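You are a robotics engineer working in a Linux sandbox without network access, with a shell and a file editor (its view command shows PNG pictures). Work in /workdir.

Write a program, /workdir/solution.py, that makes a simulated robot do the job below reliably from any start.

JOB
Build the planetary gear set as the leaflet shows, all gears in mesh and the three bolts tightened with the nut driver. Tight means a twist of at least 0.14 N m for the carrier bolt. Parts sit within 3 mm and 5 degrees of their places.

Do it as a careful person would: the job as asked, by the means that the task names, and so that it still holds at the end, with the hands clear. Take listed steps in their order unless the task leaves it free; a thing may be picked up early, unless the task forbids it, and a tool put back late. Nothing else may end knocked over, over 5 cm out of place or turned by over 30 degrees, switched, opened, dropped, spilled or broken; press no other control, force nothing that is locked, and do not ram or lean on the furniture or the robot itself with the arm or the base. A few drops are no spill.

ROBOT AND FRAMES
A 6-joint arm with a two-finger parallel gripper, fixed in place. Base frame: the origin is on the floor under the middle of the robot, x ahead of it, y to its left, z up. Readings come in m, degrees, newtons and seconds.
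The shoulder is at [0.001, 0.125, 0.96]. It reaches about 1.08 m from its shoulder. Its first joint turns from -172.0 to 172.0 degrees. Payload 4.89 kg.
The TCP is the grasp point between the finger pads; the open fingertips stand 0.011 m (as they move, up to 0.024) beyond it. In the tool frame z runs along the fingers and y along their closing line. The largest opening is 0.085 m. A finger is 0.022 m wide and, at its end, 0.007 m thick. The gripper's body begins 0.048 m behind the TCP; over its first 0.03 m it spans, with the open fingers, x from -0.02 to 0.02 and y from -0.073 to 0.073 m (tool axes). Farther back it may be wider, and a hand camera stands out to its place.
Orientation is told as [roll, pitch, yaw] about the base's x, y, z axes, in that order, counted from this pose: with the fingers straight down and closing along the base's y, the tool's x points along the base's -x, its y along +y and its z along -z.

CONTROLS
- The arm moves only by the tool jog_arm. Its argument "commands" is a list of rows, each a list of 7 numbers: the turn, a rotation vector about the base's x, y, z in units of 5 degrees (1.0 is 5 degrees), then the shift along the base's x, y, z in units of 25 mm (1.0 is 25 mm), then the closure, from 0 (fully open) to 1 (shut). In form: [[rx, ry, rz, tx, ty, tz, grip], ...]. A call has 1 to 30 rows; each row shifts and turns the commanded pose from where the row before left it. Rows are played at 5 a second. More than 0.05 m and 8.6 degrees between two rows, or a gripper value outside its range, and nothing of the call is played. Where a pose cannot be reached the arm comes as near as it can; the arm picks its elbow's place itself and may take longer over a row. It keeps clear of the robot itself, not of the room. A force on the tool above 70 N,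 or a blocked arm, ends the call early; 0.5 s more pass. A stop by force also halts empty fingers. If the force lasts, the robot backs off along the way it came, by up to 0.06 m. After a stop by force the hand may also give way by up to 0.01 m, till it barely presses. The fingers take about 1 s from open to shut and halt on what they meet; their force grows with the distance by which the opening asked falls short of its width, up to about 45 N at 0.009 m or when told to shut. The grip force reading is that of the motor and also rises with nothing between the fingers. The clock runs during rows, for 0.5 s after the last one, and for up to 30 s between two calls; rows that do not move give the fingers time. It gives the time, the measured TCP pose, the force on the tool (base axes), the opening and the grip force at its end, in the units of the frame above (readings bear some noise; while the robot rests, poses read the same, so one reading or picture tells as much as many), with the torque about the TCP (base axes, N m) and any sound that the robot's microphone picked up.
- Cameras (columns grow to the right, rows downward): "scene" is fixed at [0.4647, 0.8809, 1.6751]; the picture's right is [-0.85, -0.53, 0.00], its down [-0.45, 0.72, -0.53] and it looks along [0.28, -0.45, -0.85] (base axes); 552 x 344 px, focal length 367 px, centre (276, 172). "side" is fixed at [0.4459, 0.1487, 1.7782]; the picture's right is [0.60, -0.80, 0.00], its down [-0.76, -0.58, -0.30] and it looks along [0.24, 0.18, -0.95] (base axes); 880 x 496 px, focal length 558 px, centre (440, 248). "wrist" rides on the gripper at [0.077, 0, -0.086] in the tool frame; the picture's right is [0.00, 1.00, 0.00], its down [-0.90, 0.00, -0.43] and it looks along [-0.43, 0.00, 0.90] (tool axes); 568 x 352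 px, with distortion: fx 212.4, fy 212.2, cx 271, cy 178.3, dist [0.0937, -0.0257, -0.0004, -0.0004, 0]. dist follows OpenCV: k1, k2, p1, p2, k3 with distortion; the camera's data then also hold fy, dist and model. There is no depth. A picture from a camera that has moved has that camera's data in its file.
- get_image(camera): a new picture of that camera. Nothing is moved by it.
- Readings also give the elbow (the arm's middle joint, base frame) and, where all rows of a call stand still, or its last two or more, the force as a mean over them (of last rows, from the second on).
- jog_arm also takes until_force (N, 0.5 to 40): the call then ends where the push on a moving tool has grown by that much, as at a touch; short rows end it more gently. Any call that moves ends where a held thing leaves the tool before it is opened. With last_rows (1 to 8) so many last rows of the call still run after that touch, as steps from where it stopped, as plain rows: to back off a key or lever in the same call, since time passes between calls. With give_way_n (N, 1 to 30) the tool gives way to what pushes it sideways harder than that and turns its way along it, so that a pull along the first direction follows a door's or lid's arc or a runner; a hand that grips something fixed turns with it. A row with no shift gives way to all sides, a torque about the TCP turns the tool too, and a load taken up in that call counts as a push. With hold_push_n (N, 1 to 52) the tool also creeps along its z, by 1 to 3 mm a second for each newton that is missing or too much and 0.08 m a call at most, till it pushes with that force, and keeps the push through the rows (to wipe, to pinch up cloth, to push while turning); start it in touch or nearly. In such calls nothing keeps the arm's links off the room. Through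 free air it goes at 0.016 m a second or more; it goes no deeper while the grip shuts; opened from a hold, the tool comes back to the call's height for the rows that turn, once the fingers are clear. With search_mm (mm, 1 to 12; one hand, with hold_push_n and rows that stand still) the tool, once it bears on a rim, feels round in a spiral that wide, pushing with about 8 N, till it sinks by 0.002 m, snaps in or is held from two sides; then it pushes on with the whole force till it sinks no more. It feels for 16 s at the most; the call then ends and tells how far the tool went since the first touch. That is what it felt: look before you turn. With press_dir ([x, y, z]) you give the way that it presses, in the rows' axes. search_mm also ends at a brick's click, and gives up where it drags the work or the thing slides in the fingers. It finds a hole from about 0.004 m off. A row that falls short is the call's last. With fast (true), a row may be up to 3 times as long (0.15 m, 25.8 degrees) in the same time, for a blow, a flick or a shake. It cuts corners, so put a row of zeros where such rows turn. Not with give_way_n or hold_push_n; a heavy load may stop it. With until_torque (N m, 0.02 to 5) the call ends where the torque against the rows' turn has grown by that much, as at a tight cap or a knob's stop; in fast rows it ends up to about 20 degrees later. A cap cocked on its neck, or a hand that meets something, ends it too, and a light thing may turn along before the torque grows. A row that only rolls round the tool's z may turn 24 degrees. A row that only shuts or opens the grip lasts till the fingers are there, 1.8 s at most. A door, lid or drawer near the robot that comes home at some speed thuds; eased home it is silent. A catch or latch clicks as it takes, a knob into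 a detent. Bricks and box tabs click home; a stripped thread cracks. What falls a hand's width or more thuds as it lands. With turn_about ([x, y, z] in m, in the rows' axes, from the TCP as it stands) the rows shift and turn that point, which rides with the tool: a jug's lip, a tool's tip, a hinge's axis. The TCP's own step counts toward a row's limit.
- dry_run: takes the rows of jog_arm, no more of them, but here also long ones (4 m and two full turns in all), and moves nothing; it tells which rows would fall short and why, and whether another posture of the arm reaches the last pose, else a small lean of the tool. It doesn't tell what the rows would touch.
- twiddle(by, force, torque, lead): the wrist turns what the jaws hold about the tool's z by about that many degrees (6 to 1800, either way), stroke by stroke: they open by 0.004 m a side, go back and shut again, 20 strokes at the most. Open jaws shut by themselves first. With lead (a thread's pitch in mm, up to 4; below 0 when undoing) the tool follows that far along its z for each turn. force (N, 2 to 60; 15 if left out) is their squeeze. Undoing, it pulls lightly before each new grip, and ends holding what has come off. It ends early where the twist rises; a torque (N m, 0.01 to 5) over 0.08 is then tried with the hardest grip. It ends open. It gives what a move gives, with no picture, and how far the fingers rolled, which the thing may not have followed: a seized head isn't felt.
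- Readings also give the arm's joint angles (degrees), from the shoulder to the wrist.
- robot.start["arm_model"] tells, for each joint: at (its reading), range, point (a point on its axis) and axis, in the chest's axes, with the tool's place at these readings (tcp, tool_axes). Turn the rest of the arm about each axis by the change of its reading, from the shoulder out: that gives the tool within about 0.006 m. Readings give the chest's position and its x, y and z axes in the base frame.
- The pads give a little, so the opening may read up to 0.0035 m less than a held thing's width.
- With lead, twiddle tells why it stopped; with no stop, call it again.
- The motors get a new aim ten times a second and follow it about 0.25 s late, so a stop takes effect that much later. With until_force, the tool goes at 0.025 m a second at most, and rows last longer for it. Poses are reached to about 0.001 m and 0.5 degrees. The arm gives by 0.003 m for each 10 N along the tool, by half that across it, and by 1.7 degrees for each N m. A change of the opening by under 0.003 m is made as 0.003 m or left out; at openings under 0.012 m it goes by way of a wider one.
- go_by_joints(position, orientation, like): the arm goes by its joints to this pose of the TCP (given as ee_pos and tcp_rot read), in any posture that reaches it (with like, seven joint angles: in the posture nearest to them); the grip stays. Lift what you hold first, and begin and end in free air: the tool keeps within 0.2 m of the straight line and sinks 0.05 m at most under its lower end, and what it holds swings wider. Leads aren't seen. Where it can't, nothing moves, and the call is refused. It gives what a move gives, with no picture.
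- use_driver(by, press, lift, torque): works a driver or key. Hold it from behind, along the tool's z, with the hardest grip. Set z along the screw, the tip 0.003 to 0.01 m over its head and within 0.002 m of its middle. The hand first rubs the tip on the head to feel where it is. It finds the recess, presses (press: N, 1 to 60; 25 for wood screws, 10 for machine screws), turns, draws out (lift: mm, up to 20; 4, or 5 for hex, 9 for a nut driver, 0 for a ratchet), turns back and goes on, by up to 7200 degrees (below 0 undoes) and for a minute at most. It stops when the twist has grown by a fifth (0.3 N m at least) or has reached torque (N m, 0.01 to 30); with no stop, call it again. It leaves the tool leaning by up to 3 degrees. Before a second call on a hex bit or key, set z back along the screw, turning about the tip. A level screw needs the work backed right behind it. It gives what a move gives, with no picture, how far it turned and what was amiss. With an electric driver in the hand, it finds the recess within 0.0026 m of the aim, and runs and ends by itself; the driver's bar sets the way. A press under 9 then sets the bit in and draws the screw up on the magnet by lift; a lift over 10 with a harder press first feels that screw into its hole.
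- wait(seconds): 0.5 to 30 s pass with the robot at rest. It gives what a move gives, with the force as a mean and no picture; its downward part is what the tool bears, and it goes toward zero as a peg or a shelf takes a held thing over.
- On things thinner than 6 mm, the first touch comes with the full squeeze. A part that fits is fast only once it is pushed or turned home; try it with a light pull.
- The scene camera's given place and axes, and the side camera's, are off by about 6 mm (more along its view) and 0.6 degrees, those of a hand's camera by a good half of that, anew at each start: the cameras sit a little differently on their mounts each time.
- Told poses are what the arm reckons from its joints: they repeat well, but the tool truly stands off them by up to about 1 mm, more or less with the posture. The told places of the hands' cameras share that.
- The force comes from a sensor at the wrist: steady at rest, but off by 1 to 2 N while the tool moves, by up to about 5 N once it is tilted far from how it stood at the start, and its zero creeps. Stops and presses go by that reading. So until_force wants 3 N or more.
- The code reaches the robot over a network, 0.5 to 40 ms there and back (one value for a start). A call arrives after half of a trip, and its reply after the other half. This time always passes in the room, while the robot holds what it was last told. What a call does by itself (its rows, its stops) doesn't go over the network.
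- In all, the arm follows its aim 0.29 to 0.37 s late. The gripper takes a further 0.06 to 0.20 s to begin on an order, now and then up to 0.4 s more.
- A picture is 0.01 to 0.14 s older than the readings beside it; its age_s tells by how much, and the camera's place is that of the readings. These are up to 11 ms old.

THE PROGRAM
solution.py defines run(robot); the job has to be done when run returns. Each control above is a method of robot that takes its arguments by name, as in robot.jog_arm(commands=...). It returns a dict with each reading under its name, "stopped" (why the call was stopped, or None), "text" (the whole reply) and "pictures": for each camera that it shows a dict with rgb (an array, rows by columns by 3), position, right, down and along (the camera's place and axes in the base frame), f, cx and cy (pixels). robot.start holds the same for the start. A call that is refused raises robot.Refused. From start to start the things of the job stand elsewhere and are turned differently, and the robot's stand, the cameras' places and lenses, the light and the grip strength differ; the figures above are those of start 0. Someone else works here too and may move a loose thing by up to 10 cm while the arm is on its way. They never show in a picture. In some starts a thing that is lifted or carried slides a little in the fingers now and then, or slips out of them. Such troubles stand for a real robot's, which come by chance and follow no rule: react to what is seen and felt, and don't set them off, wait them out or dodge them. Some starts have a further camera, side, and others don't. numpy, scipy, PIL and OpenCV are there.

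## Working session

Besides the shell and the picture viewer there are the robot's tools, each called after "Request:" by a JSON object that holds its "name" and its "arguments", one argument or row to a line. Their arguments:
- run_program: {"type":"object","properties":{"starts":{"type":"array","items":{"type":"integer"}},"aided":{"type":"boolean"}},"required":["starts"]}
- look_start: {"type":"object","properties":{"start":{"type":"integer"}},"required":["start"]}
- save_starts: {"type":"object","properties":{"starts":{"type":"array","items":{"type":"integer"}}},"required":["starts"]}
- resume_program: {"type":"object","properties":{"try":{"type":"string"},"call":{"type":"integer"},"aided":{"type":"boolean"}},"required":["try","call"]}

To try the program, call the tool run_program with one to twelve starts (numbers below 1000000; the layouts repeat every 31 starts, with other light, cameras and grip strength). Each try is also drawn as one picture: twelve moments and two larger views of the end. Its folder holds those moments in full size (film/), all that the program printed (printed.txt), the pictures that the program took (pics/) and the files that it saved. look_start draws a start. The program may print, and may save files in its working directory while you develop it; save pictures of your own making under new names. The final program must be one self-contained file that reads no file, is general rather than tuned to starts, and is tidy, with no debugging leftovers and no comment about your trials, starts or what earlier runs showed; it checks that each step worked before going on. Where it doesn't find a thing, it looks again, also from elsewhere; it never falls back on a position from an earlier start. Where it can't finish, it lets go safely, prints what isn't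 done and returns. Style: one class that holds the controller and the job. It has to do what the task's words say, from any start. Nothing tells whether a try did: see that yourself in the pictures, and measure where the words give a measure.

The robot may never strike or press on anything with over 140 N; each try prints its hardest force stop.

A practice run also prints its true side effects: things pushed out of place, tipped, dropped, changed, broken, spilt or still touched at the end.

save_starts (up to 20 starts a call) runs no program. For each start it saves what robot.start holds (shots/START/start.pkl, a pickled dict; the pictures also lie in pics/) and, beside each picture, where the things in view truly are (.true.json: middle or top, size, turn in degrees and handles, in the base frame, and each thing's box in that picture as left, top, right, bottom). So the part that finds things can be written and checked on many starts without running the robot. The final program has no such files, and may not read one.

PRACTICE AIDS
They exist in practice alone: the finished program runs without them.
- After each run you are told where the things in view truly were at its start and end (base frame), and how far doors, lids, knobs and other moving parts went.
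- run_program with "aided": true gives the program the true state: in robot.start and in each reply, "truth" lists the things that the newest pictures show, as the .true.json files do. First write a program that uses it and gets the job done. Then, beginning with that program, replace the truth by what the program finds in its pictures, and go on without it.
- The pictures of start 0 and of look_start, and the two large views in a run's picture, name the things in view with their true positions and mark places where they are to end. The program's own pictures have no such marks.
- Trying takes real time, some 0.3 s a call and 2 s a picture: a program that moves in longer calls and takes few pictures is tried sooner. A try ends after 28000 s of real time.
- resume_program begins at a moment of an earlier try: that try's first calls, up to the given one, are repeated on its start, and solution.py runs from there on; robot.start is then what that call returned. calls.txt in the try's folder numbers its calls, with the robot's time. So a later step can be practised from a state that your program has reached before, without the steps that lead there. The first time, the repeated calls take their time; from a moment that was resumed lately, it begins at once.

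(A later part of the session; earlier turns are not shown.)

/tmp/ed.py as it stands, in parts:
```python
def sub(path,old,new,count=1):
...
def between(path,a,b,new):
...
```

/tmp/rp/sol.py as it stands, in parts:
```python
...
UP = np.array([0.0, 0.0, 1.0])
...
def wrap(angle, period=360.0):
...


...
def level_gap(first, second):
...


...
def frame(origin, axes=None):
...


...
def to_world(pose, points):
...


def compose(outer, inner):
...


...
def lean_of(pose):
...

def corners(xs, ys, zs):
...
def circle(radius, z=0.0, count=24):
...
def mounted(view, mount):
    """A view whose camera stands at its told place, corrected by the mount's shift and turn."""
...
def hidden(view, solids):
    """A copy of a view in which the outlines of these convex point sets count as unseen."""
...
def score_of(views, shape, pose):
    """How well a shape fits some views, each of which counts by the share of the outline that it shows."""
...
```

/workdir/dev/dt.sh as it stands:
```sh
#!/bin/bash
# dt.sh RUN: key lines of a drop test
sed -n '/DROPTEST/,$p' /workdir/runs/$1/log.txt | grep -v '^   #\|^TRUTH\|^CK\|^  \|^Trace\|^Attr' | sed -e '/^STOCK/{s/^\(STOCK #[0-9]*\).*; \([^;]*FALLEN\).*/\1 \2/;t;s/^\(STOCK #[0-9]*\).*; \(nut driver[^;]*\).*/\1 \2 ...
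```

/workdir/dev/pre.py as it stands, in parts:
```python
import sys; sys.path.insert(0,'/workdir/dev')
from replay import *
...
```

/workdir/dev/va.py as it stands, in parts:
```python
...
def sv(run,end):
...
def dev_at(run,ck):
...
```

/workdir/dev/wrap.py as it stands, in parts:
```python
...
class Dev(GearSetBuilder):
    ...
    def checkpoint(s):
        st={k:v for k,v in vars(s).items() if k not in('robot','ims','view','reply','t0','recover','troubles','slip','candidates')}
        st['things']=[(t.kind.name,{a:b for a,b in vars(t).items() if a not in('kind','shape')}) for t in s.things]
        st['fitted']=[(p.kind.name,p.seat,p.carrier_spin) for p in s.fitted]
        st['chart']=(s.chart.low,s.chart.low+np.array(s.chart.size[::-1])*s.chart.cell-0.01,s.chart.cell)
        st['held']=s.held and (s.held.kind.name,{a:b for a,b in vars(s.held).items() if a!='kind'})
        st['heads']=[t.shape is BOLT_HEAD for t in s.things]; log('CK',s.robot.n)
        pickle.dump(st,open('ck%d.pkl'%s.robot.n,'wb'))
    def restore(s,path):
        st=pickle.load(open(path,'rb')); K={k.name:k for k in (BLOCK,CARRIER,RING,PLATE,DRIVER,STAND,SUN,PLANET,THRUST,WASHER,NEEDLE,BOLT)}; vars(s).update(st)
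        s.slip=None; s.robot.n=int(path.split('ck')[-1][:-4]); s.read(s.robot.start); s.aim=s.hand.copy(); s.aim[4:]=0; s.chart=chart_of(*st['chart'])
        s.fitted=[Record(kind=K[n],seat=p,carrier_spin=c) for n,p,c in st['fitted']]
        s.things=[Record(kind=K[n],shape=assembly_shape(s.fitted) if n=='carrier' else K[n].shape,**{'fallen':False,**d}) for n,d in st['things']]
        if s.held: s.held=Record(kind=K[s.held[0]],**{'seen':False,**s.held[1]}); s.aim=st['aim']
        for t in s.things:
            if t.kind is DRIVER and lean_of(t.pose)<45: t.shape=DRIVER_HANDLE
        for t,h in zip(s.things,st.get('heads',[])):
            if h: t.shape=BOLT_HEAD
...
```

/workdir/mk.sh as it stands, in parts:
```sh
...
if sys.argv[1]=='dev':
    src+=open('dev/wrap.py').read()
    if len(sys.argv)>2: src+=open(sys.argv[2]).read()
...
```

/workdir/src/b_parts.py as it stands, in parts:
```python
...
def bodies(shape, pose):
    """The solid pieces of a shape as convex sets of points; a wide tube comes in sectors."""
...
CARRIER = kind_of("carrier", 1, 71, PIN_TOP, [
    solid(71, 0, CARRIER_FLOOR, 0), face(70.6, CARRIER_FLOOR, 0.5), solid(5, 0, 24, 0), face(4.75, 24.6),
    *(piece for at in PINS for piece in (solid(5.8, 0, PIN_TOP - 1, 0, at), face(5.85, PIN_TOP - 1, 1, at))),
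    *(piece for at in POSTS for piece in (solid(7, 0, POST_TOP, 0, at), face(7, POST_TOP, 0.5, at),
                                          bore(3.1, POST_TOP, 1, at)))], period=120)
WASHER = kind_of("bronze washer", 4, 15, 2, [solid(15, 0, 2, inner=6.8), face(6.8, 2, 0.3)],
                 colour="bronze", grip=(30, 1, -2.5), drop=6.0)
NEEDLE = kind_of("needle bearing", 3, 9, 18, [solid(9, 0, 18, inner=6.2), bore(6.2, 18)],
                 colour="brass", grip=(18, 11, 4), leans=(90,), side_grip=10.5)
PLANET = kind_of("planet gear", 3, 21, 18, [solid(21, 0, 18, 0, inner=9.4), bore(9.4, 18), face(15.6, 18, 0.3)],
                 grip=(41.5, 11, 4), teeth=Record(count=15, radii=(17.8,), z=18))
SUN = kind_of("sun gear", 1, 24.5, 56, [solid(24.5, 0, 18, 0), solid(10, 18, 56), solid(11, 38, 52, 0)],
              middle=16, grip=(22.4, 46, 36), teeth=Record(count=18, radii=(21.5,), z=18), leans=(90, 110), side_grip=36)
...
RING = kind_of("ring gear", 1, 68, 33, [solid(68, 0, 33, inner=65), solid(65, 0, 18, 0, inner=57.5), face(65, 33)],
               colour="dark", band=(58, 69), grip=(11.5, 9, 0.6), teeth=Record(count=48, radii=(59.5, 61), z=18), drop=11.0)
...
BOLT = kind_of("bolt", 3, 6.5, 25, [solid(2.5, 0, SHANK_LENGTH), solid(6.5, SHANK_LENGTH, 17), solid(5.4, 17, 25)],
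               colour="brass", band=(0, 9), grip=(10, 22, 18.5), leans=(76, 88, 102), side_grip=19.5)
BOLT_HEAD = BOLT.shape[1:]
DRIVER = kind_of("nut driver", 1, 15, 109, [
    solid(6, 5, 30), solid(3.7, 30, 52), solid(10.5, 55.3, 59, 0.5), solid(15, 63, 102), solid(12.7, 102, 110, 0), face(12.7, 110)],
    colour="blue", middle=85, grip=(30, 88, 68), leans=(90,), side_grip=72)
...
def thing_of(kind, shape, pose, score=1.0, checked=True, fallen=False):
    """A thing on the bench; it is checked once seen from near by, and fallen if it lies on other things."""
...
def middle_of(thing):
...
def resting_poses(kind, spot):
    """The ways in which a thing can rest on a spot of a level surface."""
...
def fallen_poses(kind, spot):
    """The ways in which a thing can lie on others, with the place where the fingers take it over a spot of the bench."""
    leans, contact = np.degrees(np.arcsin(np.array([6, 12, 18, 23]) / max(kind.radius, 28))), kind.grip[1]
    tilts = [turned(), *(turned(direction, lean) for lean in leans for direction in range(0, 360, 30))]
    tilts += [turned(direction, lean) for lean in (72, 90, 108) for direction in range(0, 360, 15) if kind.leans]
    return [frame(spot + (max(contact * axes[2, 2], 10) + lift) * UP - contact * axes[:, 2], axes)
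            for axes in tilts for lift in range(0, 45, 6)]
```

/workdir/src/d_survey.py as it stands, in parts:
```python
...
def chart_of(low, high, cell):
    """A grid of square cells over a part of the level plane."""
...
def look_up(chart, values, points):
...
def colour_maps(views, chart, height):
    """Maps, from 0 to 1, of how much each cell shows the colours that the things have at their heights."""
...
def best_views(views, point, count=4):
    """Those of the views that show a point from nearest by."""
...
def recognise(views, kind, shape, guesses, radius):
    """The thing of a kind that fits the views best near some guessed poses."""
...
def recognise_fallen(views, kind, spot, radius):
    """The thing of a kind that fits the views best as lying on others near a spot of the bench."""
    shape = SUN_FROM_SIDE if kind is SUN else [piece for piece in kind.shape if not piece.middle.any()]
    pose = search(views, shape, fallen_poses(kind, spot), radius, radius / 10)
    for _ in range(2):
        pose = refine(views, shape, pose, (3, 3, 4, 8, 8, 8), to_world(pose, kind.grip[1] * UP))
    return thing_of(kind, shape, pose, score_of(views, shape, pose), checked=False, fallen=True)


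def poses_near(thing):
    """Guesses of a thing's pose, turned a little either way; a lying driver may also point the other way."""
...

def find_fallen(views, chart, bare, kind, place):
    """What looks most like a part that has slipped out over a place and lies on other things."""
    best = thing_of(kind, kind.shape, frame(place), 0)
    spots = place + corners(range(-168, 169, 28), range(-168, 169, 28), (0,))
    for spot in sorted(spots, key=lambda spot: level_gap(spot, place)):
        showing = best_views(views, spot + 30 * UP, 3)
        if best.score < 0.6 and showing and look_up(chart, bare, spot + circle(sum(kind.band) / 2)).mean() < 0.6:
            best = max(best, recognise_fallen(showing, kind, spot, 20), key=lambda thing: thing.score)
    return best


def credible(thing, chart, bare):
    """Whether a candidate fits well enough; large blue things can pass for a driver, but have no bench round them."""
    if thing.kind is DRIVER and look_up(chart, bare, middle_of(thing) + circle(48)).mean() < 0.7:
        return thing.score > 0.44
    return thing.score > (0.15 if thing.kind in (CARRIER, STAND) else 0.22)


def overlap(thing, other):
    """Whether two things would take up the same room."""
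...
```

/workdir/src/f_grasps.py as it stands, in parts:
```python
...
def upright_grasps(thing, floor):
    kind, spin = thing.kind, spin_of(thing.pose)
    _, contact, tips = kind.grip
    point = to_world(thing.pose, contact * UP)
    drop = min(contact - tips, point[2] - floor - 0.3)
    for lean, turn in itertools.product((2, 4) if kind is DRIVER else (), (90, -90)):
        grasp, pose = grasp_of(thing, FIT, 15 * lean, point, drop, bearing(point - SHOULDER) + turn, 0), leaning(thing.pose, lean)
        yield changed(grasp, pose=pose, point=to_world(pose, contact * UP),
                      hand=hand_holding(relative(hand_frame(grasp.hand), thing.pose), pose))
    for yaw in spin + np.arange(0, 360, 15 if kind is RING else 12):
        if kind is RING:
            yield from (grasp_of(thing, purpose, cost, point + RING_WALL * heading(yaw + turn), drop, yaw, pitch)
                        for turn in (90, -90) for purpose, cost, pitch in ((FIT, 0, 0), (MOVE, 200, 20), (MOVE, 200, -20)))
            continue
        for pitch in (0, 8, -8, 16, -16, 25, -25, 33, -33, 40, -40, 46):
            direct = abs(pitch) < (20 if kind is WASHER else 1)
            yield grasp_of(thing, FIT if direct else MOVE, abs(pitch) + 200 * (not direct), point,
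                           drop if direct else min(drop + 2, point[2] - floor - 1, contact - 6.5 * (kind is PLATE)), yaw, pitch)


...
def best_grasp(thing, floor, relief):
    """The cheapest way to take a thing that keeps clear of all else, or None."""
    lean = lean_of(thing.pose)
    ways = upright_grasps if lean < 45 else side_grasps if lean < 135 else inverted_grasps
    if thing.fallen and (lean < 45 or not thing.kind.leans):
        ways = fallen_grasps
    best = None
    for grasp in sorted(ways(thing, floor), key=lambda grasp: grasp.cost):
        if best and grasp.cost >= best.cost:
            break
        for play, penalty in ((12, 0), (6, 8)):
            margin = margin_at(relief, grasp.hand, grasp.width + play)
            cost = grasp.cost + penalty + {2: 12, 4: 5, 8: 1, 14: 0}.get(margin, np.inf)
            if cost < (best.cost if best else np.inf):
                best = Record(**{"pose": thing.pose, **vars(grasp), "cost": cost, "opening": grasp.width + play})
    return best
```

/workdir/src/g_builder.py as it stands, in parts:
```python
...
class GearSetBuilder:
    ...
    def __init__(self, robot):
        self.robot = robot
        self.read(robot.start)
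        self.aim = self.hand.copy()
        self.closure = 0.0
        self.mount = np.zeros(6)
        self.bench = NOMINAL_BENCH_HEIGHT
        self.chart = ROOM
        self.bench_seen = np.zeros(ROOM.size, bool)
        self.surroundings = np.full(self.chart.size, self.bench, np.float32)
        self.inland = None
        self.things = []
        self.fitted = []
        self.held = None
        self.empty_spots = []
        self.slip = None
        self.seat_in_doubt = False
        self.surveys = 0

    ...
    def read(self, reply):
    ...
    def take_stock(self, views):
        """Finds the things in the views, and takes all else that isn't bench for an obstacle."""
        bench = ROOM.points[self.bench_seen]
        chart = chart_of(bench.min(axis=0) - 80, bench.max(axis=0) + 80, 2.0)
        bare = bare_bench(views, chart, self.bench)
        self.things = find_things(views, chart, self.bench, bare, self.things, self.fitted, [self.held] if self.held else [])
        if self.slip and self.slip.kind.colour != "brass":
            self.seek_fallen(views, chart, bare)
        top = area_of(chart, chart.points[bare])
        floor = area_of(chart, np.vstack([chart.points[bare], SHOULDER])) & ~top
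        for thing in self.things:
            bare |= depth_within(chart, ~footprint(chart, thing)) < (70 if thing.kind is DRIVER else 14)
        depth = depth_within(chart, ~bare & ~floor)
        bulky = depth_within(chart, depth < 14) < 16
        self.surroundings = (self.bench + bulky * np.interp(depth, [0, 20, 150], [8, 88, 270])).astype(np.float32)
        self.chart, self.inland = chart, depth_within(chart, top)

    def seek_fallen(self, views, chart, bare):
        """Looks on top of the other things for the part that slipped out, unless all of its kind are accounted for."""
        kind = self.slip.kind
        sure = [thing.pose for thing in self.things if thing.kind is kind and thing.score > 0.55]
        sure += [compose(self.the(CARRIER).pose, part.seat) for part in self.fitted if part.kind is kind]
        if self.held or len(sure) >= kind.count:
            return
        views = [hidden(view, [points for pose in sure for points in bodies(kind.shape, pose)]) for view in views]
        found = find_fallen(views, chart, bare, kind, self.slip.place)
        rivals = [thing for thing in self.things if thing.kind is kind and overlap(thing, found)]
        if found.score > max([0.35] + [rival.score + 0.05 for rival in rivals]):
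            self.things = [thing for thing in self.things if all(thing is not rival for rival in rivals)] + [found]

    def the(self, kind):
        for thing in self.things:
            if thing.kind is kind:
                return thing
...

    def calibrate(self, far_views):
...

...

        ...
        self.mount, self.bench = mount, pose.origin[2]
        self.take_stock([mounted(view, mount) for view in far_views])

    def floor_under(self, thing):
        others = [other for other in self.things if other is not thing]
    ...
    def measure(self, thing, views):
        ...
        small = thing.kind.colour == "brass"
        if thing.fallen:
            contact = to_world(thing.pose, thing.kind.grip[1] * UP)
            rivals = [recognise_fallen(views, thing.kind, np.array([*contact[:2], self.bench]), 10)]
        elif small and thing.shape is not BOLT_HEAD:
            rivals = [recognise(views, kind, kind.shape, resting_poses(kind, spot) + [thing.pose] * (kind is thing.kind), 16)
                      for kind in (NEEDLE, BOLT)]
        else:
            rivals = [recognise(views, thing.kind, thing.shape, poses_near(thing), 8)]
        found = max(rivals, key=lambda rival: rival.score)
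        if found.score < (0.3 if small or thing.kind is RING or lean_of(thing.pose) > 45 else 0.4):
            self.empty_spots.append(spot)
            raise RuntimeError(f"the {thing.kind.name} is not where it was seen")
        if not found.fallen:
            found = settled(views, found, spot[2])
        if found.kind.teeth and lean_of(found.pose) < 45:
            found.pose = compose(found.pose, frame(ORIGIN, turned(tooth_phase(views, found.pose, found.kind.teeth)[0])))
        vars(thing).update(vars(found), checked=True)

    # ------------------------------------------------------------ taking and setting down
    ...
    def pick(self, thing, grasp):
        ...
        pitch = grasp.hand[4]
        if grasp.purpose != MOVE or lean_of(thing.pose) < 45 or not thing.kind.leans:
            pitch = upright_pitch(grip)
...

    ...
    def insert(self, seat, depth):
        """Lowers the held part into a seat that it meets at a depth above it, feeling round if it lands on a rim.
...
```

Request:
{"name": "run_program", "arguments": {
  "starts": [2,10,8,12,7,9],
  "aided": true
}}

```text
start 2: the program ran to its end; ended at 1238 s after 563 calls; force stops 0; side effects: none; picture: runs/028_start2/film.png
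truly, at the start (base frame, m): planet carrier middle [0.67, 0.254, 0.757], turned 95.0 degrees; bronze thrust washer middle [0.698, 0.538, 0.759], turned -95.0 degrees; bronze thrust washer middle [0.694, 0.49, 0.759], turned -95.0 degrees; bronze thrust washer middle [0.69, 0.442, 0.759], turned -95.0 degrees; bronze thrust washer middle [0.685, 0.394, 0.759], turned -95.0 degrees; needle bearing middle [0.545, 0.499, 0.749], turned -78.0 degrees; planet gear middle [0.567, 0.115, 0.749], turned -10.0 degrees; needle bearing middle [0.581, 0.645, 0.749], turned -39.0 degrees; planet gear middle [0.866, 0.22, 0.749], turned -179.0 degrees; needle bearing middle [0.537, 0.254, 0.749], turned 140.0 degrees; planet gear middle [0.576, -0.145, 0.749], turned 84.0 degrees; sun gear middle [0.828, 0.333, 0.768], turned -174.0 degrees; ring gear middle [0.789, 0.036, 0.756], turned -25.0 degrees; carrier plate middle [0.83, 0.549, 0.75], turned -80.0 degrees; thrust bearing middle [0.626, 0.021, 0.745], turned 116.0 degrees; carrier bolt middle [0.535, 0.395, 0.747], turned -141.0 degrees
truly, at the end (base frame, m): planet carrier middle [0.67, 0.254, 0.757], turned 95.0 degrees; bronze thrust washer middle [0.698, 0.538, 0.759], turned -95.0 degrees; bronze thrust washer middle [0.694, 0.49, 0.759], turned -95.0 degrees; bronze thrust washer middle [0.69, 0.442, 0.759], turned -95.0 degrees; bronze thrust washer middle [0.662, 0.108, 0.741], turned -136.0 degrees; needle bearing middle [0.545, 0.499, 0.749], turned -78.0 degrees; planet gear middle [0.672, 0.255, 0.759], turned 84.0 degrees; needle bearing middle [0.581, 0.645, 0.749], turned -39.0 degrees; planet gear middle [0.866, 0.22, 0.749], turned -179.0 degrees; needle bearing middle [0.537, 0.254, 0.749],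 turned 140.0 degrees; planet gear middle [0.883, 0.319, 0.761], turned 112.0 degrees; sun gear middle [0.827, 0.333, 0.768], turned -174.0 degrees; ring gear middle [0.789, 0.036, 0.756], turned -25.0 degrees; carrier plate middle [0.83, 0.549, 0.75], turned -80.0 degrees; thrust bearing middle [0.626, 0.021, 0.745], turned 116.0 degrees; carrier bolt middle [0.535, 0.395, 0.747], turned -141.0 degrees

start 10: the program ran to its end; ended at 1206 s after 544 calls; force stops 0; side effects: none; picture: runs/028_start10/film.png
truly, at the start (base frame, m): planet carrier middle [0.831, 0.316, 0.757], turned 1.0 degrees; bronze thrust washer middle [0.642, 0.663, 0.759], turned -83.0 degrees; bronze thrust washer middle [0.647, 0.615, 0.759], turned -83.0 degrees; bronze thrust washer middle [0.653, 0.568, 0.759], turned -83.0 degrees; bronze thrust washer middle [0.659, 0.52, 0.759], turned -83.0 degrees; needle bearing middle [0.875, 0.503, 0.749], turned 145.0 degrees; planet gear middle [0.626, -0.014, 0.749], turned -76.0 degrees; needle bearing middle [0.532, 0.367, 0.749], turned 119.0 degrees; planet gear middle [0.6, 0.234, 0.749], turned 112.0 degrees; needle bearing middle [0.551, 0.53, 0.749], turned -83.0 degrees; planet gear middle [0.557, -0.005, 0.749], turned 32.0 degrees; sun gear middle [0.587, 0.367, 0.768], turned 86.0 degrees; ring gear middle [0.726, 0.125, 0.756], turned 15.0 degrees; carrier plate middle [0.837, 0.607, 0.75], turned 116.0 degrees; thrust bearing middle [0.52, 0.293, 0.745], turned 106.0 degrees; carrier bolt middle [0.726, 0.387, 0.747], turned 118.0 degrees
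truly, at the end (base frame, m): planet carrier middle [0.831, 0.316, 0.757], turned 1.0 degrees; bronze thrust washer middle [0.642, 0.663, 0.759], turned -83.0 degrees; bronze thrust washer middle [0.647, 0.615, 0.759], turned -83.0 degrees; bronze thrust washer middle [0.653, 0.568, 0.759], turned -83.0 degrees; bronze thrust washer middle [0.659, 0.52, 0.759], turned -83.0 degrees; needle bearing middle [0.875, 0.503, 0.749], turned 145.0 degrees; planet gear middle [0.626, -0.014, 0.749], turned -76.0 degrees; needle bearing middle [0.532, 0.367, 0.749], turned 119.0 degrees; planet gear middle [0.6, 0.234, 0.749], turned 112.0 degrees; needle bearing middle [0.551, 0.53, 0.749], turned -83.0 degrees; planet gear middle [0.557, -0.005, 0.749], turned 32.0 degrees; sun gear middle [0.587, 0.367, 0.768], turned 86.0 degrees; ring gear middle [0.731, 0.15, 0.756], turned 32.0 degrees; carrier plate middle [0.557, 0.294, 0.758], turned 112.0 degrees; thrust bearing middle [0.52, 0.293, 0.745], turned 106.0 degrees; carrier bolt middle [0.726, 0.387, 0.747], turned 118.0 degrees

start 8: the simulator could not run this start; take another

start 12: the program ran to its end; ended at 884 s after 365 calls; force stops 0; side effects: gs driver on the floor; picture: runs/028_start12/film.png
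truly, at the start (base frame, m): planet carrier middle [0.608, 0.335, 0.757], turned -178.0 degrees; bronze thrust washer middle [0.649, 0.607, 0.759], turned -124.0 degrees; bronze thrust washer middle [0.622, 0.568, 0.759], turned -124.0 degrees; bronze thrust washer middle [0.595, 0.528, 0.759], turned -124.0 degrees; bronze thrust washer middle [0.568, 0.488, 0.759], turned -124.0 degrees; needle bearing middle [0.747, 0.56, 0.749], turned -50.0 degrees; planet gear middle [0.542, -0.029, 0.749], turned -162.0 degrees; needle bearing middle [0.473, 0.376, 0.749], turned 76.0 degrees; planet gear middle [0.469, 0.143, 0.749], turned -174.0 degrees; needle bearing middle [0.699, 0.767, 0.749], turned 51.0 degrees; planet gear middle [0.493, 0.257, 0.749], turned 1.0 degrees; sun gear middle [0.775, 0.373, 0.768], turned -107.0 degrees; ring gear middle [0.619, 0.117, 0.756], turned -108.0 degrees; carrier plate middle [0.797, 0.665, 0.75], turned 32.0 degrees; thrust bearing middle [0.594, -0.092, 0.745], turned 180.0 degrees; carrier bolt middle [0.714, 0.354, 0.747], turned -27.0 degrees
truly, at the end (base frame, m): planet carrier middle [0.608, 0.335, 0.757], turned -178.0 degrees; bronze thrust washer middle [0.921, -0.046, 0.764], turned 180.0 degrees; bronze thrust washer middle [0.874, -0.046, 0.773], turned -179.0 degrees; bronze thrust washer middle [0.826, -0.047, 0.781], turned -179.0 degrees; bronze thrust washer middle [0.779, -0.046, 0.79], turned -179.0 degrees; needle bearing middle [0.747, 0.56, 0.749], turned -50.0 degrees; planet gear middle [0.542, -0.029, 0.749], turned -162.0 degrees; needle bearing middle [0.473, 0.376, 0.749], turned 76.0 degrees; planet gear middle [0.469, 0.143, 0.749], turned -174.0 degrees; needle bearing middle [0.699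, 0.767, 0.749], turned 51.0 degrees; planet gear middle [0.493, 0.257, 0.749], turned 1.0 degrees; sun gear middle [0.77, 0.17, 0.768], turned -110.0 degrees; ring gear middle [0.619, 0.117, 0.756], turned -108.0 degrees; carrier plate middle [0.797, 0.665, 0.75], turned 32.0 degrees; thrust bearing middle [0.594, -0.092, 0.745], turned 180.0 degrees; carrier bolt middle [0.714, 0.354, 0.747], turned -27.0 degrees

start 7: the program ran to its end; ended at 787 s after 343 calls; force stops 0; side effects: none; picture: runs/028_start7/film.png
truly, at the start (base frame, m): planet carrier middle [0.668, 0.349, 0.757], turned -99.0 degrees; bronze thrust washer middle [0.63, 0.657, 0.759], turned -100.0 degrees; bronze thrust washer middle [0.622, 0.61, 0.759], turned -100.0 degrees; bronze thrust washer middle [0.613, 0.563, 0.759], turned -100.0 degrees; bronze thrust washer middle [0.605, 0.515, 0.759], turned -100.0 degrees; needle bearing middle [0.551, 0.314, 0.749], turned -70.0 degrees; planet gear middle [0.522, 0.042, 0.749], turned 119.0 degrees; needle bearing middle [0.476, 0.498, 0.749], turned -6.0 degrees; planet gear middle [0.487, 0.14, 0.749], turned 104.0 degrees; needle bearing middle [0.472, 0.325, 0.749], turned -26.0 degrees; planet gear middle [0.495, 0.268, 0.749], turned -16.0 degrees; sun gear middle [0.802, 0.469, 0.768], turned -130.0 degrees; ring gear middle [0.703, 0.114, 0.756], turned -88.0 degrees; carrier plate middle [0.794, 0.625, 0.75], turned -79.0 degrees; thrust bearing middle [0.562, 0.173, 0.745], turned 167.0 degrees; carrier bolt middle [0.522, 0.437, 0.747], turned 27.0 degrees
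truly, at the end (base frame, m):

start 9: the simulator could not run this start; take another
```

```bash
cd /workdir; ls runs | grep 028; for s in 12 8 9; do echo == $s; dev/dt.sh 028_start$s 135 | awk '/^GRIP/{g++; if(g>2) next} !/^GRIP/{g=0} {print}' | head -42; done
```

```text
028_start10
028_start12
028_start2
028_start7
028_start8
028_start9
== 12
DROPTEST sun gear [599.73 360.95 740.44]
M #50 sun gear 0.65 [774.7 372.03 756.02] moved [ 0.25 -0.45 0.06] lean 0.0 spin -7.0 TRUE d=[-0.3 -0.97 0.02] tilt 0 dyaw 0.0
PICK #50 sun gear fit cost 0.0 [774.7 372.03 799.76 29.03 0. 0. ] 34.4
TROUBLE #58 ('test drop') in ['step']
STOCK #92 sun gear 0.57 [596 344 774] L98 FALLEN
M #99 sun gear 0.55 [594.88 344.19 774.51] moved [-0.92 -0.17 0.8 ] lean 102.5 spin 74.1 TRUE d=[-1.2 -0.36 -1.09] tilt 98 dyaw -3.9
PICK #99 sun gear raise cost 134.2 [600.86 308.19 784.85 -80.56 46. 0. ] 34.4
M #113 sun gear 0.62 [771.24 168.86 756.02] moved [ 1.27 -1.13 -0.06] lean 0.0 spin -72.7 TRUE d=[ 0.24 -1.14 0.02] tilt 0 dyaw -0.7
PICK #113 sun gear fit cost 0.0 [771.23 168.86 799.76 11.31 0. 0. ] 34.4
DROPTEST result sun gear None
DROPTEST nut driver [539.5 593.86 740.21]
M #127 nut driver 0.78 [765.38 9.06 825.02] moved [-0.23 0.23 -0.27] lean 0.0 spin 0.0 
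PICK #127 nut driver fit cost 0.0 [765.38 9.06 831.25 -0. 0. 0. ] 42
ODD #134 {'heard': 'thud'}
ODD #135 {'heard': 'thud, thud'}
TROUBLE #135 ('test drop') in ['step']
STOCK #167 nut driver 0.41 [624 609 808] L36 FALLEN
TROUBLE #172 ('the nut driver is not where it was seen') in ['step', 'take', 'approach', 'measure', 'measure']
STOCK #211 nut driver 0.37 [518 515 765] L78 FALLEN
M #216 nut driver 0.43 [519.89 516.84 765.72] moved [2.17 1.84 1.12] lean 89.2 spin -14.7 
M #224 nut driver 0.45 [526.86 527.18 768.13] moved [ 6.97 10.35 2.41] lean 93.0 spin 43.4 
M #229 nut driver 0.48 [518.09 514.07 767.9 ] moved [ -8.77 -13.12 -0.23] lean 107.8 spin -124.2 
PICK #229 nut driver raise cost 125.1 [520.37 517.4 785.48 55.62 46. 0. ] 42
GRIP #235 nut driver [66.29 0.38 55.56] change [0. 0. 0.] [0. 0. 0.] score 0.16 
GRIP #239 nut driver [66.29 0.38 55.56] change [0. 0. 0.] [0. 0. 0.] score -0.09 
M #239 driver's stand 0.49 [763.76 8.71 753.52] moved [-1.62 -0.15 0.78] lean 0.0 spin 17.8 
INSERT #241 nut driver lowerings 1 left -2.2
TROUBLE #244 ('the nut driver is not where it was seen') in ['step', 'take', 'put_down', 'stand_driver', 'measure', 'measure']
STOCK #278 nut driver 0.26 [761   8 824] L0
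TROUBLE #283 ('the nut driver is not where it was seen') in ['step', 'take', 'approach', 'measure', 'measure']
STOCK #319 nut driver 0.37 [750 662 802] L51 FALLEN
TROUBLE #324 ('the nut driver is not where it was seen') in ['step', 'take', 'approach', 'measure', 'measure']
STOCK #361 sun gear 0.70 [770 169 756] L0
TROUBLE #361 ('there is no nut driver in sight that the fingers can take') in ['step', 'take']
DROPTEST FAILED nut driver SystemError('too many troubles')
END 
== 8
DROPTEST nut driver [802.7 694.1 739.85]
M #52 nut driver 0.70 [772.04 -58.57 824.86] moved [-0.27 -0.08 0.24] lean 0.0 spin 0.0 
PICK #52 nut driver fit cost 0.1 [772.04 -58.57 831.1 0. 0. 0. ] 42
DROPTEST FAILED nut driver ('there is no way for the arm to a pose')
DROPTEST nut driver [697.32 45.38 738.98]
TROUBLE #59 ('there is no nut driver in sight that the fingers can take') in ['<lambda>', 'take']
STOCK #95 nut driver 0.76 [772 -58 824] L0
M #100 nut driver 0.70 [771.9 -58.29 824.86] moved [ 0.12 -0.14 0.6 ] lean 0.0 spin 0.0 
PICK #100 nut driver fit cost 0.1 [771.9 -58.29 831.1 0. 0. 0. ] 42
ODD #107 {'heard': 'thud'}
TROUBLE #108 ('test drop') in ['step']
STOCK #144 nut driver 0.49 [897  68 755] L88
== 9
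DROPTEST nut driver [840. 250. 739.01]
M #51 nut driver 0.69 [876.62 1.3 824.01] moved [ 0.29 0.17 -0.29] lean 0.0 spin 0.0 
PICK #51 nut driver fit cost 0.0 [876.62 1.3 830.24 0. 0. 0. ] 42
ODD #58 {'heard': 'thud'}
TROUBLE #59 ('test drop') in ['step']
STOCK #89 nut driver 0.51 [829 365 754] L91
```

```bash
cd /workdir; for s in 8 9; do tail -n 3 runs/028_start$s/log.txt | cut -c1-200; ls -lt --time-style=full-iso runs/028_start$s runs/028_start$s/pics | awk 'NR<6 || /_wrist.png/ && k++<2 {print $7,$9}'; done; grep -H '^END' runs/028*/log.txt; ps aux --sort=-rss | head -4 | cut -c1-150; for s in 2 10 7 12; do ls -l --time-style=full-iso runs/028_start$s/relief* | awk '{printf "%s ", substr($7,1,5)}'; echo; done
```

```text
   #141 jog 10  t=321 [643.3 533.  969.5] [42.4  0.   0.2] F [0.7, 0.6, 0.6] M [-0.08, 0.08, -0.01] op 85.2 0.0    
   #143 jog 10  t=324 [508.  650.8 969.7] [55.4 -0.3  0.1] F [-0.1, 0.1, -0.2] M [0.01, -0.03, 0.02] op 85.2 0.0    
STOCK #144 16 views; wooden block 0.82 [577 512 754] L0; carrier 0.76 [751 272 757] L0; ring gear 0.71 [629  45 756] L0; carrier plate 0.68 [750 682 750] L0; nut driver 0.49 [897  68 755] L88; driver'
 
 
13:10:43.135001934 relief144.png
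13:10:43.007001929 log.txt
12:39:32.346009671 pics
00:00:00.000000000 000_wrist.png
00:00:00.000000000 004_wrist.png
   #86 jog 10  t=203 [688.8 477.4 968.9] [37.3  0.  -0.1] F [0.0, -1.4, -0.8] M [0.22, -0.03, 0.0] op 85.1 0.0    
   #88 jog 10  t=206 [566.2 606.9 969.1] [50.2  0.1  0. ] F [-1.1, -0.6, -0.7] M [0.09, -0.18, 0.0] op 85.1 0.1    
STOCK #89 13 views; wooden block 0.80 [654 576 754] L0; carrier plate 0.84 [858 657 749] L0; ring gear 0.72 [739 107 756] L0; carrier 0.71 [705 354 756] L0; nut driver 0.51 [829 365 754] L91; driver's
 
 
13:23:17.044726117 relief89.png
13:23:16.975029486 log.txt
12:36:39.898938350 pics
00:00:00.000000000 000_wrist.png
00:00:00.000000000 004_wrist.png
runs/028_start10/log.txt:END real 2153s cpu 517s mem 361
runs/028_start12/log.txt:END real 7115s cpu 4952s mem 361
runs/028_start2/log.txt:END real 2361s cpu 580s mem 364
runs/028_start7/log.txt:END real 4752s cpu 2708s mem 362
USER       PID %CPU %MEM    VSZ   RSS TTY      STAT START   TIME COMMAND
root         1  0.3  0.3  66072 14128 ?        S<Ll 01:30   3:02 /process_api --firecracker-init --addr 0.0.0.0:2024 --max-ws-buffer-size 32768 --bloc
agent     9828  0.0  0.1   7112  4236 ?        R    14:34   0:00 ps aux --sort=-rss
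12:41 12:45 12:49 12:53 12:56 12:33 12:59 13:01 13:04 12:35 13:06 13:07 13:09 12:38 
12:43 12:46 12:49 12:52 12:33 12:55 12:57 13:00 12:35 13:02 13:04 13:06 12:39 
12:38 13:07 13:20 13:31 13:40 13:49 12:33 12:35 
13:35 13:57 14:08 14:18 12:33 14:29 12:35 13:06 
```

```bash
cd /workdir; for s in 2 10 7; do echo == $s; dev/dt.sh 028_start$s 128 | grep -v "test drop\|^ODD\|^STOCK #[0-9]* nut driver" | awk '/^GRIP/{g++; if(g>2) next} !/^GRIP/{g=0} {print}' | sed -e 's/moved [^]]*]//' -e "s/in \['.*//" | head -50; done
```

```text
== 2
DROPTEST planet gear [658.89 272.98 739.71]
M #51 planet gear 0.78 [567.56 115.44 749.23]  lean 0.0 spin -10.2 TRUE d=[0.56 0.44 0.23] tilt 0 dyaw -0
PICK #51 planet gear fit cost 0.0 [567.56 115.44 766.22 13.83 0. 0. ] 53.5
STOCK #93 planet gear 0.86 [674 256 758] L10 FALLEN
TROUBLE #93 ('there is no planet gear in sight that the fingers can take') 
STOCK #132 planet gear 0.84 [675 255 758] L10 FALLEN
TROUBLE #132 ('there is no planet gear in sight that the fingers can take') 
STOCK #167 planet gear 0.87 [674 256 756] L9 FALLEN
TROUBLE #167 ('there is no planet gear in sight that the fingers can take') 
STOCK #203 planet gear 0.88 [674 255 757] L6 FALLEN
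TROUBLE #203 ('there is no planet gear in sight that the fingers can take') 
STOCK #240 planet gear 0.86 [673 256 758] L8 FALLEN
TROUBLE #240 ('there is no planet gear in sight that the fingers can take') 
DROPTEST FAILED planet gear SystemError('too many troubles')
DROPTEST bronze washer [660. 110. 740.23]
M #248 bronze washer 0.86 [686.36 394.57 759.23]  lean 0.0 spin 0.0 TRUE d=[1.36 0.57 0.23] tilt 0 
PICK #248 bronze washer fit cost 1.3 [686.36 394.57 778.96 48. 0. 0. ] 42
M #295 bronze washer 0.91 [660.01 111.9 741.23]  lean 0.0 spin 0.0 TRUE d=[ 1.01 -0.1 0.23] tilt 0 
PICK #295 bronze washer fit cost 0.0 [660.01 111.9 763.77 12. 0. 0. ] 42
DROPTEST result bronze washer None
DROPTEST planet gear [858.61 332.87 740.31]
M #309 planet gear 0.77 [ 576.3 -145.06 749.23]  lean 0.0 spin 11.8 TRUE d=[ 0.3 -0.06 0.23] tilt 0 dyaw -
PICK #309 planet gear fit cost 0.1 [ 576.3 -145.06 766.22 -12.17 0. 0. ] 53.5
STOCK #355 planet gear 0.93 [913 396 750] L52 FALLEN
TROUBLE #355 ('there is no planet gear in sight that the fingers can take') 
STOCK #390 planet gear 0.96 [911 347 756] L65 FALLEN
TROUBLE #390 ('there is no planet gear in sight that the fingers can take') 
STOCK #426 planet gear 0.63 [903 361 756] L39 FALLEN
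TROUBLE #426 ('there is no planet gear in sight that the fingers can take') 
STOCK #463 planet gear 0.62 [896 340 784] L48 FALLEN
TROUBLE #463 ('there is no planet gear in sight that the fingers can take') 
STOCK #498 planet gear 0.95 [913 327 750] L63 FALLEN
TROUBLE #498 ('there is no planet gear in sight that the fingers can take') 
DROPTEST FAILED planet gear SystemError('too many troubles')
DROPTEST bronze washer [645.65 469.83 740.22]
M #506 bronze washer 0.90 [659.48 110. 741.23]  lean 0.0 spin -1.7 TRUE d=[ 1.48 -0. 0.23] tilt 0 
PICK #506 bronze washer fit cost 0.0 [659.48 110. 763.77 10.29 0. 0. ] 42
TROUBLE #512 ('the fingers missed the bronze washer') 
STOCK #550 planet gear 0.85 [934 318 780] L51 FALLEN
M #555 bronze washer 0.91 [659.95 113.07 741.23]  lean 0.0 spin -1.7 TRUE d=[0.95 0.07 0.23] tilt 0 
PICK #555 bronze washer fit cost 0.0 [659.95 113.07 763.77 10.29 0. 0. ] 42
DROPTEST FAILED bronze washer ('the bronze washer slipped out of the fingers')
END 
== 10
DROPTEST ring gear [848.59 326.07 739.63]
M #52 ring gear 0.78 [726.06 125.11 755.81]  lean 0.0 spin 3.5 TRUE d=[ 0.06 0.11 -0.19] tilt 0 dyaw 3.5
M #57 ring gear 0.77 [726.03 125.45 755.81]  lean 0.0 spin 3.4 TRUE d=[ 0.03 0.45 -0.19] tilt 0 dyaw 3.4
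PICK #57 ring gear fit cost 0.0 [729.7 63.36 763.97 3.38 0. 0. ] 23.5
STOCK #97 ring gear 0.71 [864 323 773] L18 FALLEN
M #102 ring gear 0.71 [862.42 322.94 775.32]  lean 17.6 spin 0.4 TRUE d=[ 0.42 -0.06 -0.68] tilt 18 dyaw
PICK #102 ring gear move cost 31.0 [875.86 382.99 783.83 -14.62 0. 0. ] 23.5
M #116 ring gear 0.76 [729.77 149.88 755.81]  lean 0.0 spin -1.8 TRUE d=[-0.23 -0.12 -0.19] tilt 0 dyaw 3
M #121 ring gear 0.77 [730.12 149.97 755.81]  lean 0.0 spin -1.7 TRUE d=[ 0.12 -0.03 -0.19] tilt 0 dyaw -3.
PICK #121 ring gear fit cost 0.1 [715.79 210.5 763.97 13.32 0. 0. ] 23.5
DROPTEST result ring gear None
DROPTEST carrier plate [555.39 293.12 738.85]
M #135 carrier plate 0.87 [837.16 607.35 749.31]  lean 0.0 spin 116.4 TRUE d=[ 0.16 0.35 -0.69] tilt 0 d
PICK #135 carrier plate move cost 216.6 [832.68 604.5 770.82 32.43 -16. 0. ] 46
M #149 carrier plate 0.85 [669.84 310.57 749.31]  lean 0.0 spin 110.8 TRUE d=[-0.16 -0.43 -0.69] tilt 0 
PICK #149 carrier plate fit cost 0.0 [669.84 310.57 769.18 26.77 0. 0. ] 46
M #194 carrier plate 0.51 [557.94 295.04 749.31]  lean 0.0 spin 112.6 TRUE d=[ 1.94 1.04 -8.69] tilt 9 d
PICK #194 carrier plate fit cost 0.0 [557.94 295.04 769.18 28.55 0. 0. ] 46
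TROUBLE #198 ('the fingers met something beside the carrier plate') 
M #237 carrier plate 0.50 [557.78 295.44 749.31]  lean 0.0 spin 112.2 TRUE d=[ 1.78 1.44 -8.69] tilt 9 d
PICK #237 carrier plate fit cost 0.0 [557.78 295.44 769.18 28.24 0. 0. ] 46
TROUBLE #241 ('the fingers met something beside the carrier plate') 
M #278 carrier plate 0.50 [556.23 294.36 749.31]  lean 0.0 spin 112.4 TRUE d=[ 0.23 0.36 -8.69] tilt 9 dy
PICK #278 carrier plate fit cost 0.0 [556.23 294.36 769.18 28.37 0. 0. ] 46
TROUBLE #282 ('the fingers met something beside the carrier plate') 
M #323 carrier plate 0.50 [555.97 295.08 749.31]  lean 0.0 spin 111.3 TRUE d=[-0.03 1.08 -8.69] tilt 9 d
PICK #323 carrier plate fit cost 0.1 [555.97 295.08 769.18 27.3 0. 0. ] 46
TROUBLE #327 ('the fingers met something beside the carrier plate') 
M #364 carrier plate 0.48 [556.02 294.95 749.31]  lean 0.0 spin 111.4 TRUE d=[ 0.02 0.95 -8.69] tilt 9 d
PICK #364 carrier plate fit cost 0.1 [556.02 294.95 769.18 27.41 0. 0. ] 46
TROUBLE #368 ('the fingers met something beside the carrier plate') 
DROPTEST FAILED carrier plate SystemError('too many troubles')
DROPTEST thrust bearing [800.36 149.91 738.64]
TROUBLE #371 ('there is no thrust bearing in sight that the fingers can take') 
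TROUBLE #403 ('there is no thrust bearing in sight that the fingers can take') 
TROUBLE #438 ('there is no thrust bearing in sight that the fingers can take') 
TROUBLE #470 ('there is no thrust bearing in sight that the fingers can take') 
TROUBLE #507 ('there is no thrust bearing in sight that the fingers can take') 
TROUBLE #540 ('there is no thrust bearing in sight that the fingers can take') 
DROPTEST FAILED thrust bearing SystemError('too many troubles')
END 
== 7
DROPTEST carrier plate [677.88 360.98 739.49]
M #52 carrier plate 0.89 [793.99 624.65 749.58]  lean 0.0 spin 40.5 TRUE d=[-0.01 -0.35 -0.42] tilt 0 dy
PICK #52 carrier plate move cost 216.5 [789.95 621.21 771.09 40.47 -16. 0. ] 46
M #66 carrier plate 0.88 [800.23 230.13 749.58]  lean 0.0 spin 47.6 TRUE d=[ 0.23 0.13 -0.42] tilt 0 dya
PICK #66 carrier plate fit cost 0.1 [800.23 230.13 769.45 11.6 0. 0. ] 46
DROPTEST FAILED carrier plate ('the carrier plate slipped out of the fingers')
DROPTEST planet gear [762.56 113.62 739. ]
M #78 planet gear 0.79 [486.4 140.28 748.58]  lean 0.0 spin 8.0 TRUE d=[-0.6 0.28 -0.42] tilt 0 dyaw -0.
PICK #78 planet gear fit cost 0.0 [486.4 140.28 765.57 19.96 0. 0. ] 53.5
M #125 planet gear 0.79 [702.24 131.85 748.58]  lean 0.0 spin 7.6 TRUE d=[ 0.24 -0.15 -0.42] tilt 180 dyaw
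PICK #125 planet gear fit cost 2.6 [702.24 131.85 765.57 91.63 0. 0. ] 53.5
DROPTEST result planet gear None
DROPTEST sun gear [776.58 113.71 739.83]
M #139 sun gear 0.92 [801.92 468.46 755.58]  lean 0.0 spin 9.9 TRUE d=[-0.08 -0.54 -0.42] tilt 0 dyaw -0
PICK #139 sun gear fit cost 0.0 [801.92 468.46 799.32 33.91 0. 0. ] 34.4
STOCK #181 sun gear 0.63 [928 295 781] L110 FALLEN
TROUBLE #181 ('there is no sun gear in sight that the fingers can take') 
STOCK #220 sun gear 0.62 [933 292 780] L111 FALLEN
TROUBLE #220 ('there is no sun gear in sight that the fingers can take') 
STOCK #255 sun gear 0.54 [926 293 778] L15 FALLEN
M #260 sun gear 0.44 [926.46 258.18 768.35]  lean 55.7 spin 68.9 
M #266 sun gear 0.40 [929.38 294.71 751.67]  lean 39.3 spin -62.0 
TROUBLE #266 ('there is no sun gear in sight that the fingers can take') 
STOCK #302 sun gear 0.65 [944 289 782] L109 FALLEN
TROUBLE #302 ('there is no sun gear in sight that the fingers can take') 
STOCK #339 sun gear 0.49 [942 289 782] L108 FALLEN
TROUBLE #339 ('there is no sun gear in sight that the fingers can take') 
DROPTEST FAILED sun gear SystemError('too many troubles')
END 
```

```bash
cd /workdir; dev/seg.sh 028_start7 68 73 170 | grep '^ *#'; cat > /tmp/e11.py <<'E'
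import sys; sys.path.insert(0,'/workdir/dev')
from ed import *
P='src/b_parts.py'; S='src/d_survey.py'; F='src/f_grasps.py'; B='src/g_builder.py'
sub(P,'np.array([6, 12, 18, 23])','np.array([6, 12, 18])')
between(S,'def find_fallen(','def credible(','''def find_fallen(views, chart, free, kind, place):
    """What looks most like a part that has slipped out over a place of the bench and lies on other things.

    Only the likeliest of the free spots that show the part's colour are tried.
    """
    colour = colour_maps(views, chart, place[2])[kind.colour] * free
    spots = place + corners(range(-140, 141, 28), range(-140, 141, 28), (0,))
    shares = look_up(chart, colour, spots[:, None] + circle(sum(kind.band) / 2)).mean(axis=1)
    spots = spots[shares > 0.2][np.argsort((level_gap(spots, place) - 150 * shares)[shares > 0.2])]
    best = thing_of(kind, kind.shape, frame(place), 0)
    for spot in spots[:4 if kind is DRIVER else 12 if kind is SUN else 28]:
        showing = best_views(views, spot + 30 * UP, 3)
        if showing and best.score < 0.6:
            best = max(best, recognise_fallen(showing, kind, spot, 20), key=lambda thing: thing.score)
    return best


''')
sub(S,'''    return thing_of(kind, shape, pose, score_of(views, shape, pose), checked=False, fallen=True)
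''','''    possible = kind.leans or lean_of(pose) < 50
    return thing_of(kind, shape, pose, score_of(views, shape, pose) if possible else 0, checked=False, fallen=True)
''')
sub(F,'if thing.fallen and (lean < 45 or not thing.kind.leans):','if thing.fallen and lean < 50:')
sub(B,'''lean_of(thing.pose) < 45 or not thing.kind.leans:''','''thing.fallen and lean_of(thing.pose) < 50:''')
sub(F,'''    drop = min(contact - tips, point[2] - floor - 0.3)
''','''    drop = min(contact - tips, point[2] - floor + (0.9 if kind is WASHER else -0.3))
''')
sub(B,'''        self.slip = None
''','''        self.slip = None
        self.free_bench = None
''')
sub(B,'self.seek_fallen(views, chart, bare)','self.seek_fallen(views)')
between(B,'    def seek_fallen(','    def the(self','''    def seek_fallen(self, views):
        """Looks on top of the other things for the part that slipped out, unless all of its kind are accounted for."""
        kind = self.slip.kind
        sure = [thing.pose for thing in self.things if thing.kind is kind and thing.score > (0.4 if kind is DRIVER else 0.55)]
        sure += [compose(self.the(CARRIER).pose, part.seat) for part in self.fitted if part.kind is kind]
        if self.held or len(sure) >= kind.count:
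            return
        views = [hidden(view, [points for pose in sure for points in bodies(kind.shape, pose)]) for view in views]
        found = find_fallen(views, *self.free_bench, kind, self.slip.place)
        rivals = [thing for thing in self.things if thing.kind is kind and overlap(thing, found)]
        if found.score > max([0.42] + [rival.score + 0.1 for rival in rivals]):
            self.things = [thing for thing in self.things if all(thing is not rival for rival in rivals)] + [found]

''')
sub(B,'''        self.take_stock([mounted(view, mount) for view in far_views])
''','''        self.take_stock([mounted(view, mount) for view in far_views])
        self.free_bench = self.chart, (self.surroundings < self.bench + 1) & (self.inland > 0)
''')
between(B,'''        if thing.fallen:
            contact''','''        if not found.fallen:''','''        if small and thing.shape is not BOLT_HEAD:
            rivals = [recognise(views, kind, kind.shape, resting_poses(kind, spot) + [thing.pose] * (kind is thing.kind), 16)
                      for kind in (NEEDLE, BOLT)]
        else:
            rivals = [] if thing.fallen else [recognise(views, thing.kind, thing.shape, poses_near(thing), 8)]
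        slipped = self.slip and self.slip.kind is thing.kind and not small and lean_of(thing.pose) < 45
        if thing.fallen or slipped and rivals[0].score < 0.6:
            contact = to_world(thing.pose, thing.kind.grip[1] * UP)
            rivals.append(recognise_fallen(views, thing.kind, np.array([*contact[:2], self.bench]), 10))
        found = max(rivals, key=lambda rival: rival.score - 0.12 * rival.fallen)
        faint = small or thing.kind is RING or lean_of(thing.pose) > 45
        if found.score < (0.3 if faint and not found.fallen else 0.4):
            self.empty_spots.append(spot)
            raise RuntimeError(f"the {thing.kind.name} is not where it was seen")
''')
sub('dev/wrap.py',"'slip','candidates')}","'slip','candidates','free_bench')}")
sub('dev/wrap.py',"s.chart=chart_of(*st['chart'])\n","s.chart=chart_of(*st['chart']); s.free_bench=s.chart,(s.surroundings<s.bench+1)&(s.inland>0)\n")
E
python3 /tmp/e11.py; ./mk.sh dev; cat > /tmp/t.py <<'E'
exec(open('/workdir/dev/pre.py').read())
import time,glob
for run,end,kind,at in (('026_start6',354,PLANET,(453,-560)),('028_start10',97,RING,(890,400)),('028_start12',92,SUN,(640,390)),('028_start12',167,DRIVER,(580,620)),('028_start2',355,PLANET,(890,360)),('028_start7',181,SUN,(816,143)),('027_start12',92,DRIVER,(630,370))):
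    ck=min(int(f.split('ck')[-1][:-4]) for f in glob.glob('/workdir/runs/%s/ck*.pkl'%run)); d=dev_at(run,ck)
    V=sv(run,end)[-16:]; t=time.time()
    f=find_fallen(V,*d.free_bench,kind,np.array([*at,d.bench])); print(run,kind.name,'%.0fs %.2f'%(time.time()-t,f.score),middle_of(f).round(),round(lean_of(f.pose)),flush=True)
E
timeout 570 python3 /tmp/t.py
```

```text
 #68 3 [800.3 230.2 814. ] [11.7 0. 0.2] F [0.3, 0.4, 0.7] M [-0.03, 0.07, 0.02] op 46.4 0.1 
 #69 15 {5.0} [800.4 230.5 769. ] [11.7 0. 0.2] F [0.8, 1.0, 0.8] M [-0.14, 0.13, 0.0] op 46.4 0.1 
 #70 1 [800.4 230.6 769.1] [11.7 0. 0.1] F [1.0, 1.0, 0.8] M [-0.24, 0.07, 0.06] op 35.5 32.7 
 #71 3 [800.1 230.7 783.8] [11.7 0. 0.2] F [1.4, 0.1, -4.4] M [0.0, 0.18, -0.01] op 35.5 33.1 
 #72 10 [751.8 281.7 833.5] [19.2 0.2 -0.1] F [1.3, -1.0, 0.2] M [0.17, 0.18, 0.0] op 0.0 20.7 stop 5: the held thing left the tool 
 #73 6 [751.4 281.8 910. ] [19.2 0.2 0. ] F [0.1, 0.2, 0.2] M [0.0, 0.01, -0.03] op 0.0 20.3 
026_start6 planet gear 5s 0.68 [ 394. -558.  760.] 40
028_start10 ring gear 6s 0.69 [862. 323. 775.] 19
028_start12 sun gear 139s 0.56 [596. 345. 774.] 100
028_start12 nut driver 1s 0.00 [580. 620. 825.] 0
028_start2 planet gear 9s 0.76 [904. 352. 752.] 41
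028_start7 sun gear 151s 0.41 [799. 236. 753.] 40
027_start12 nut driver 22s 0.63 [604. 370. 830.] 1
```

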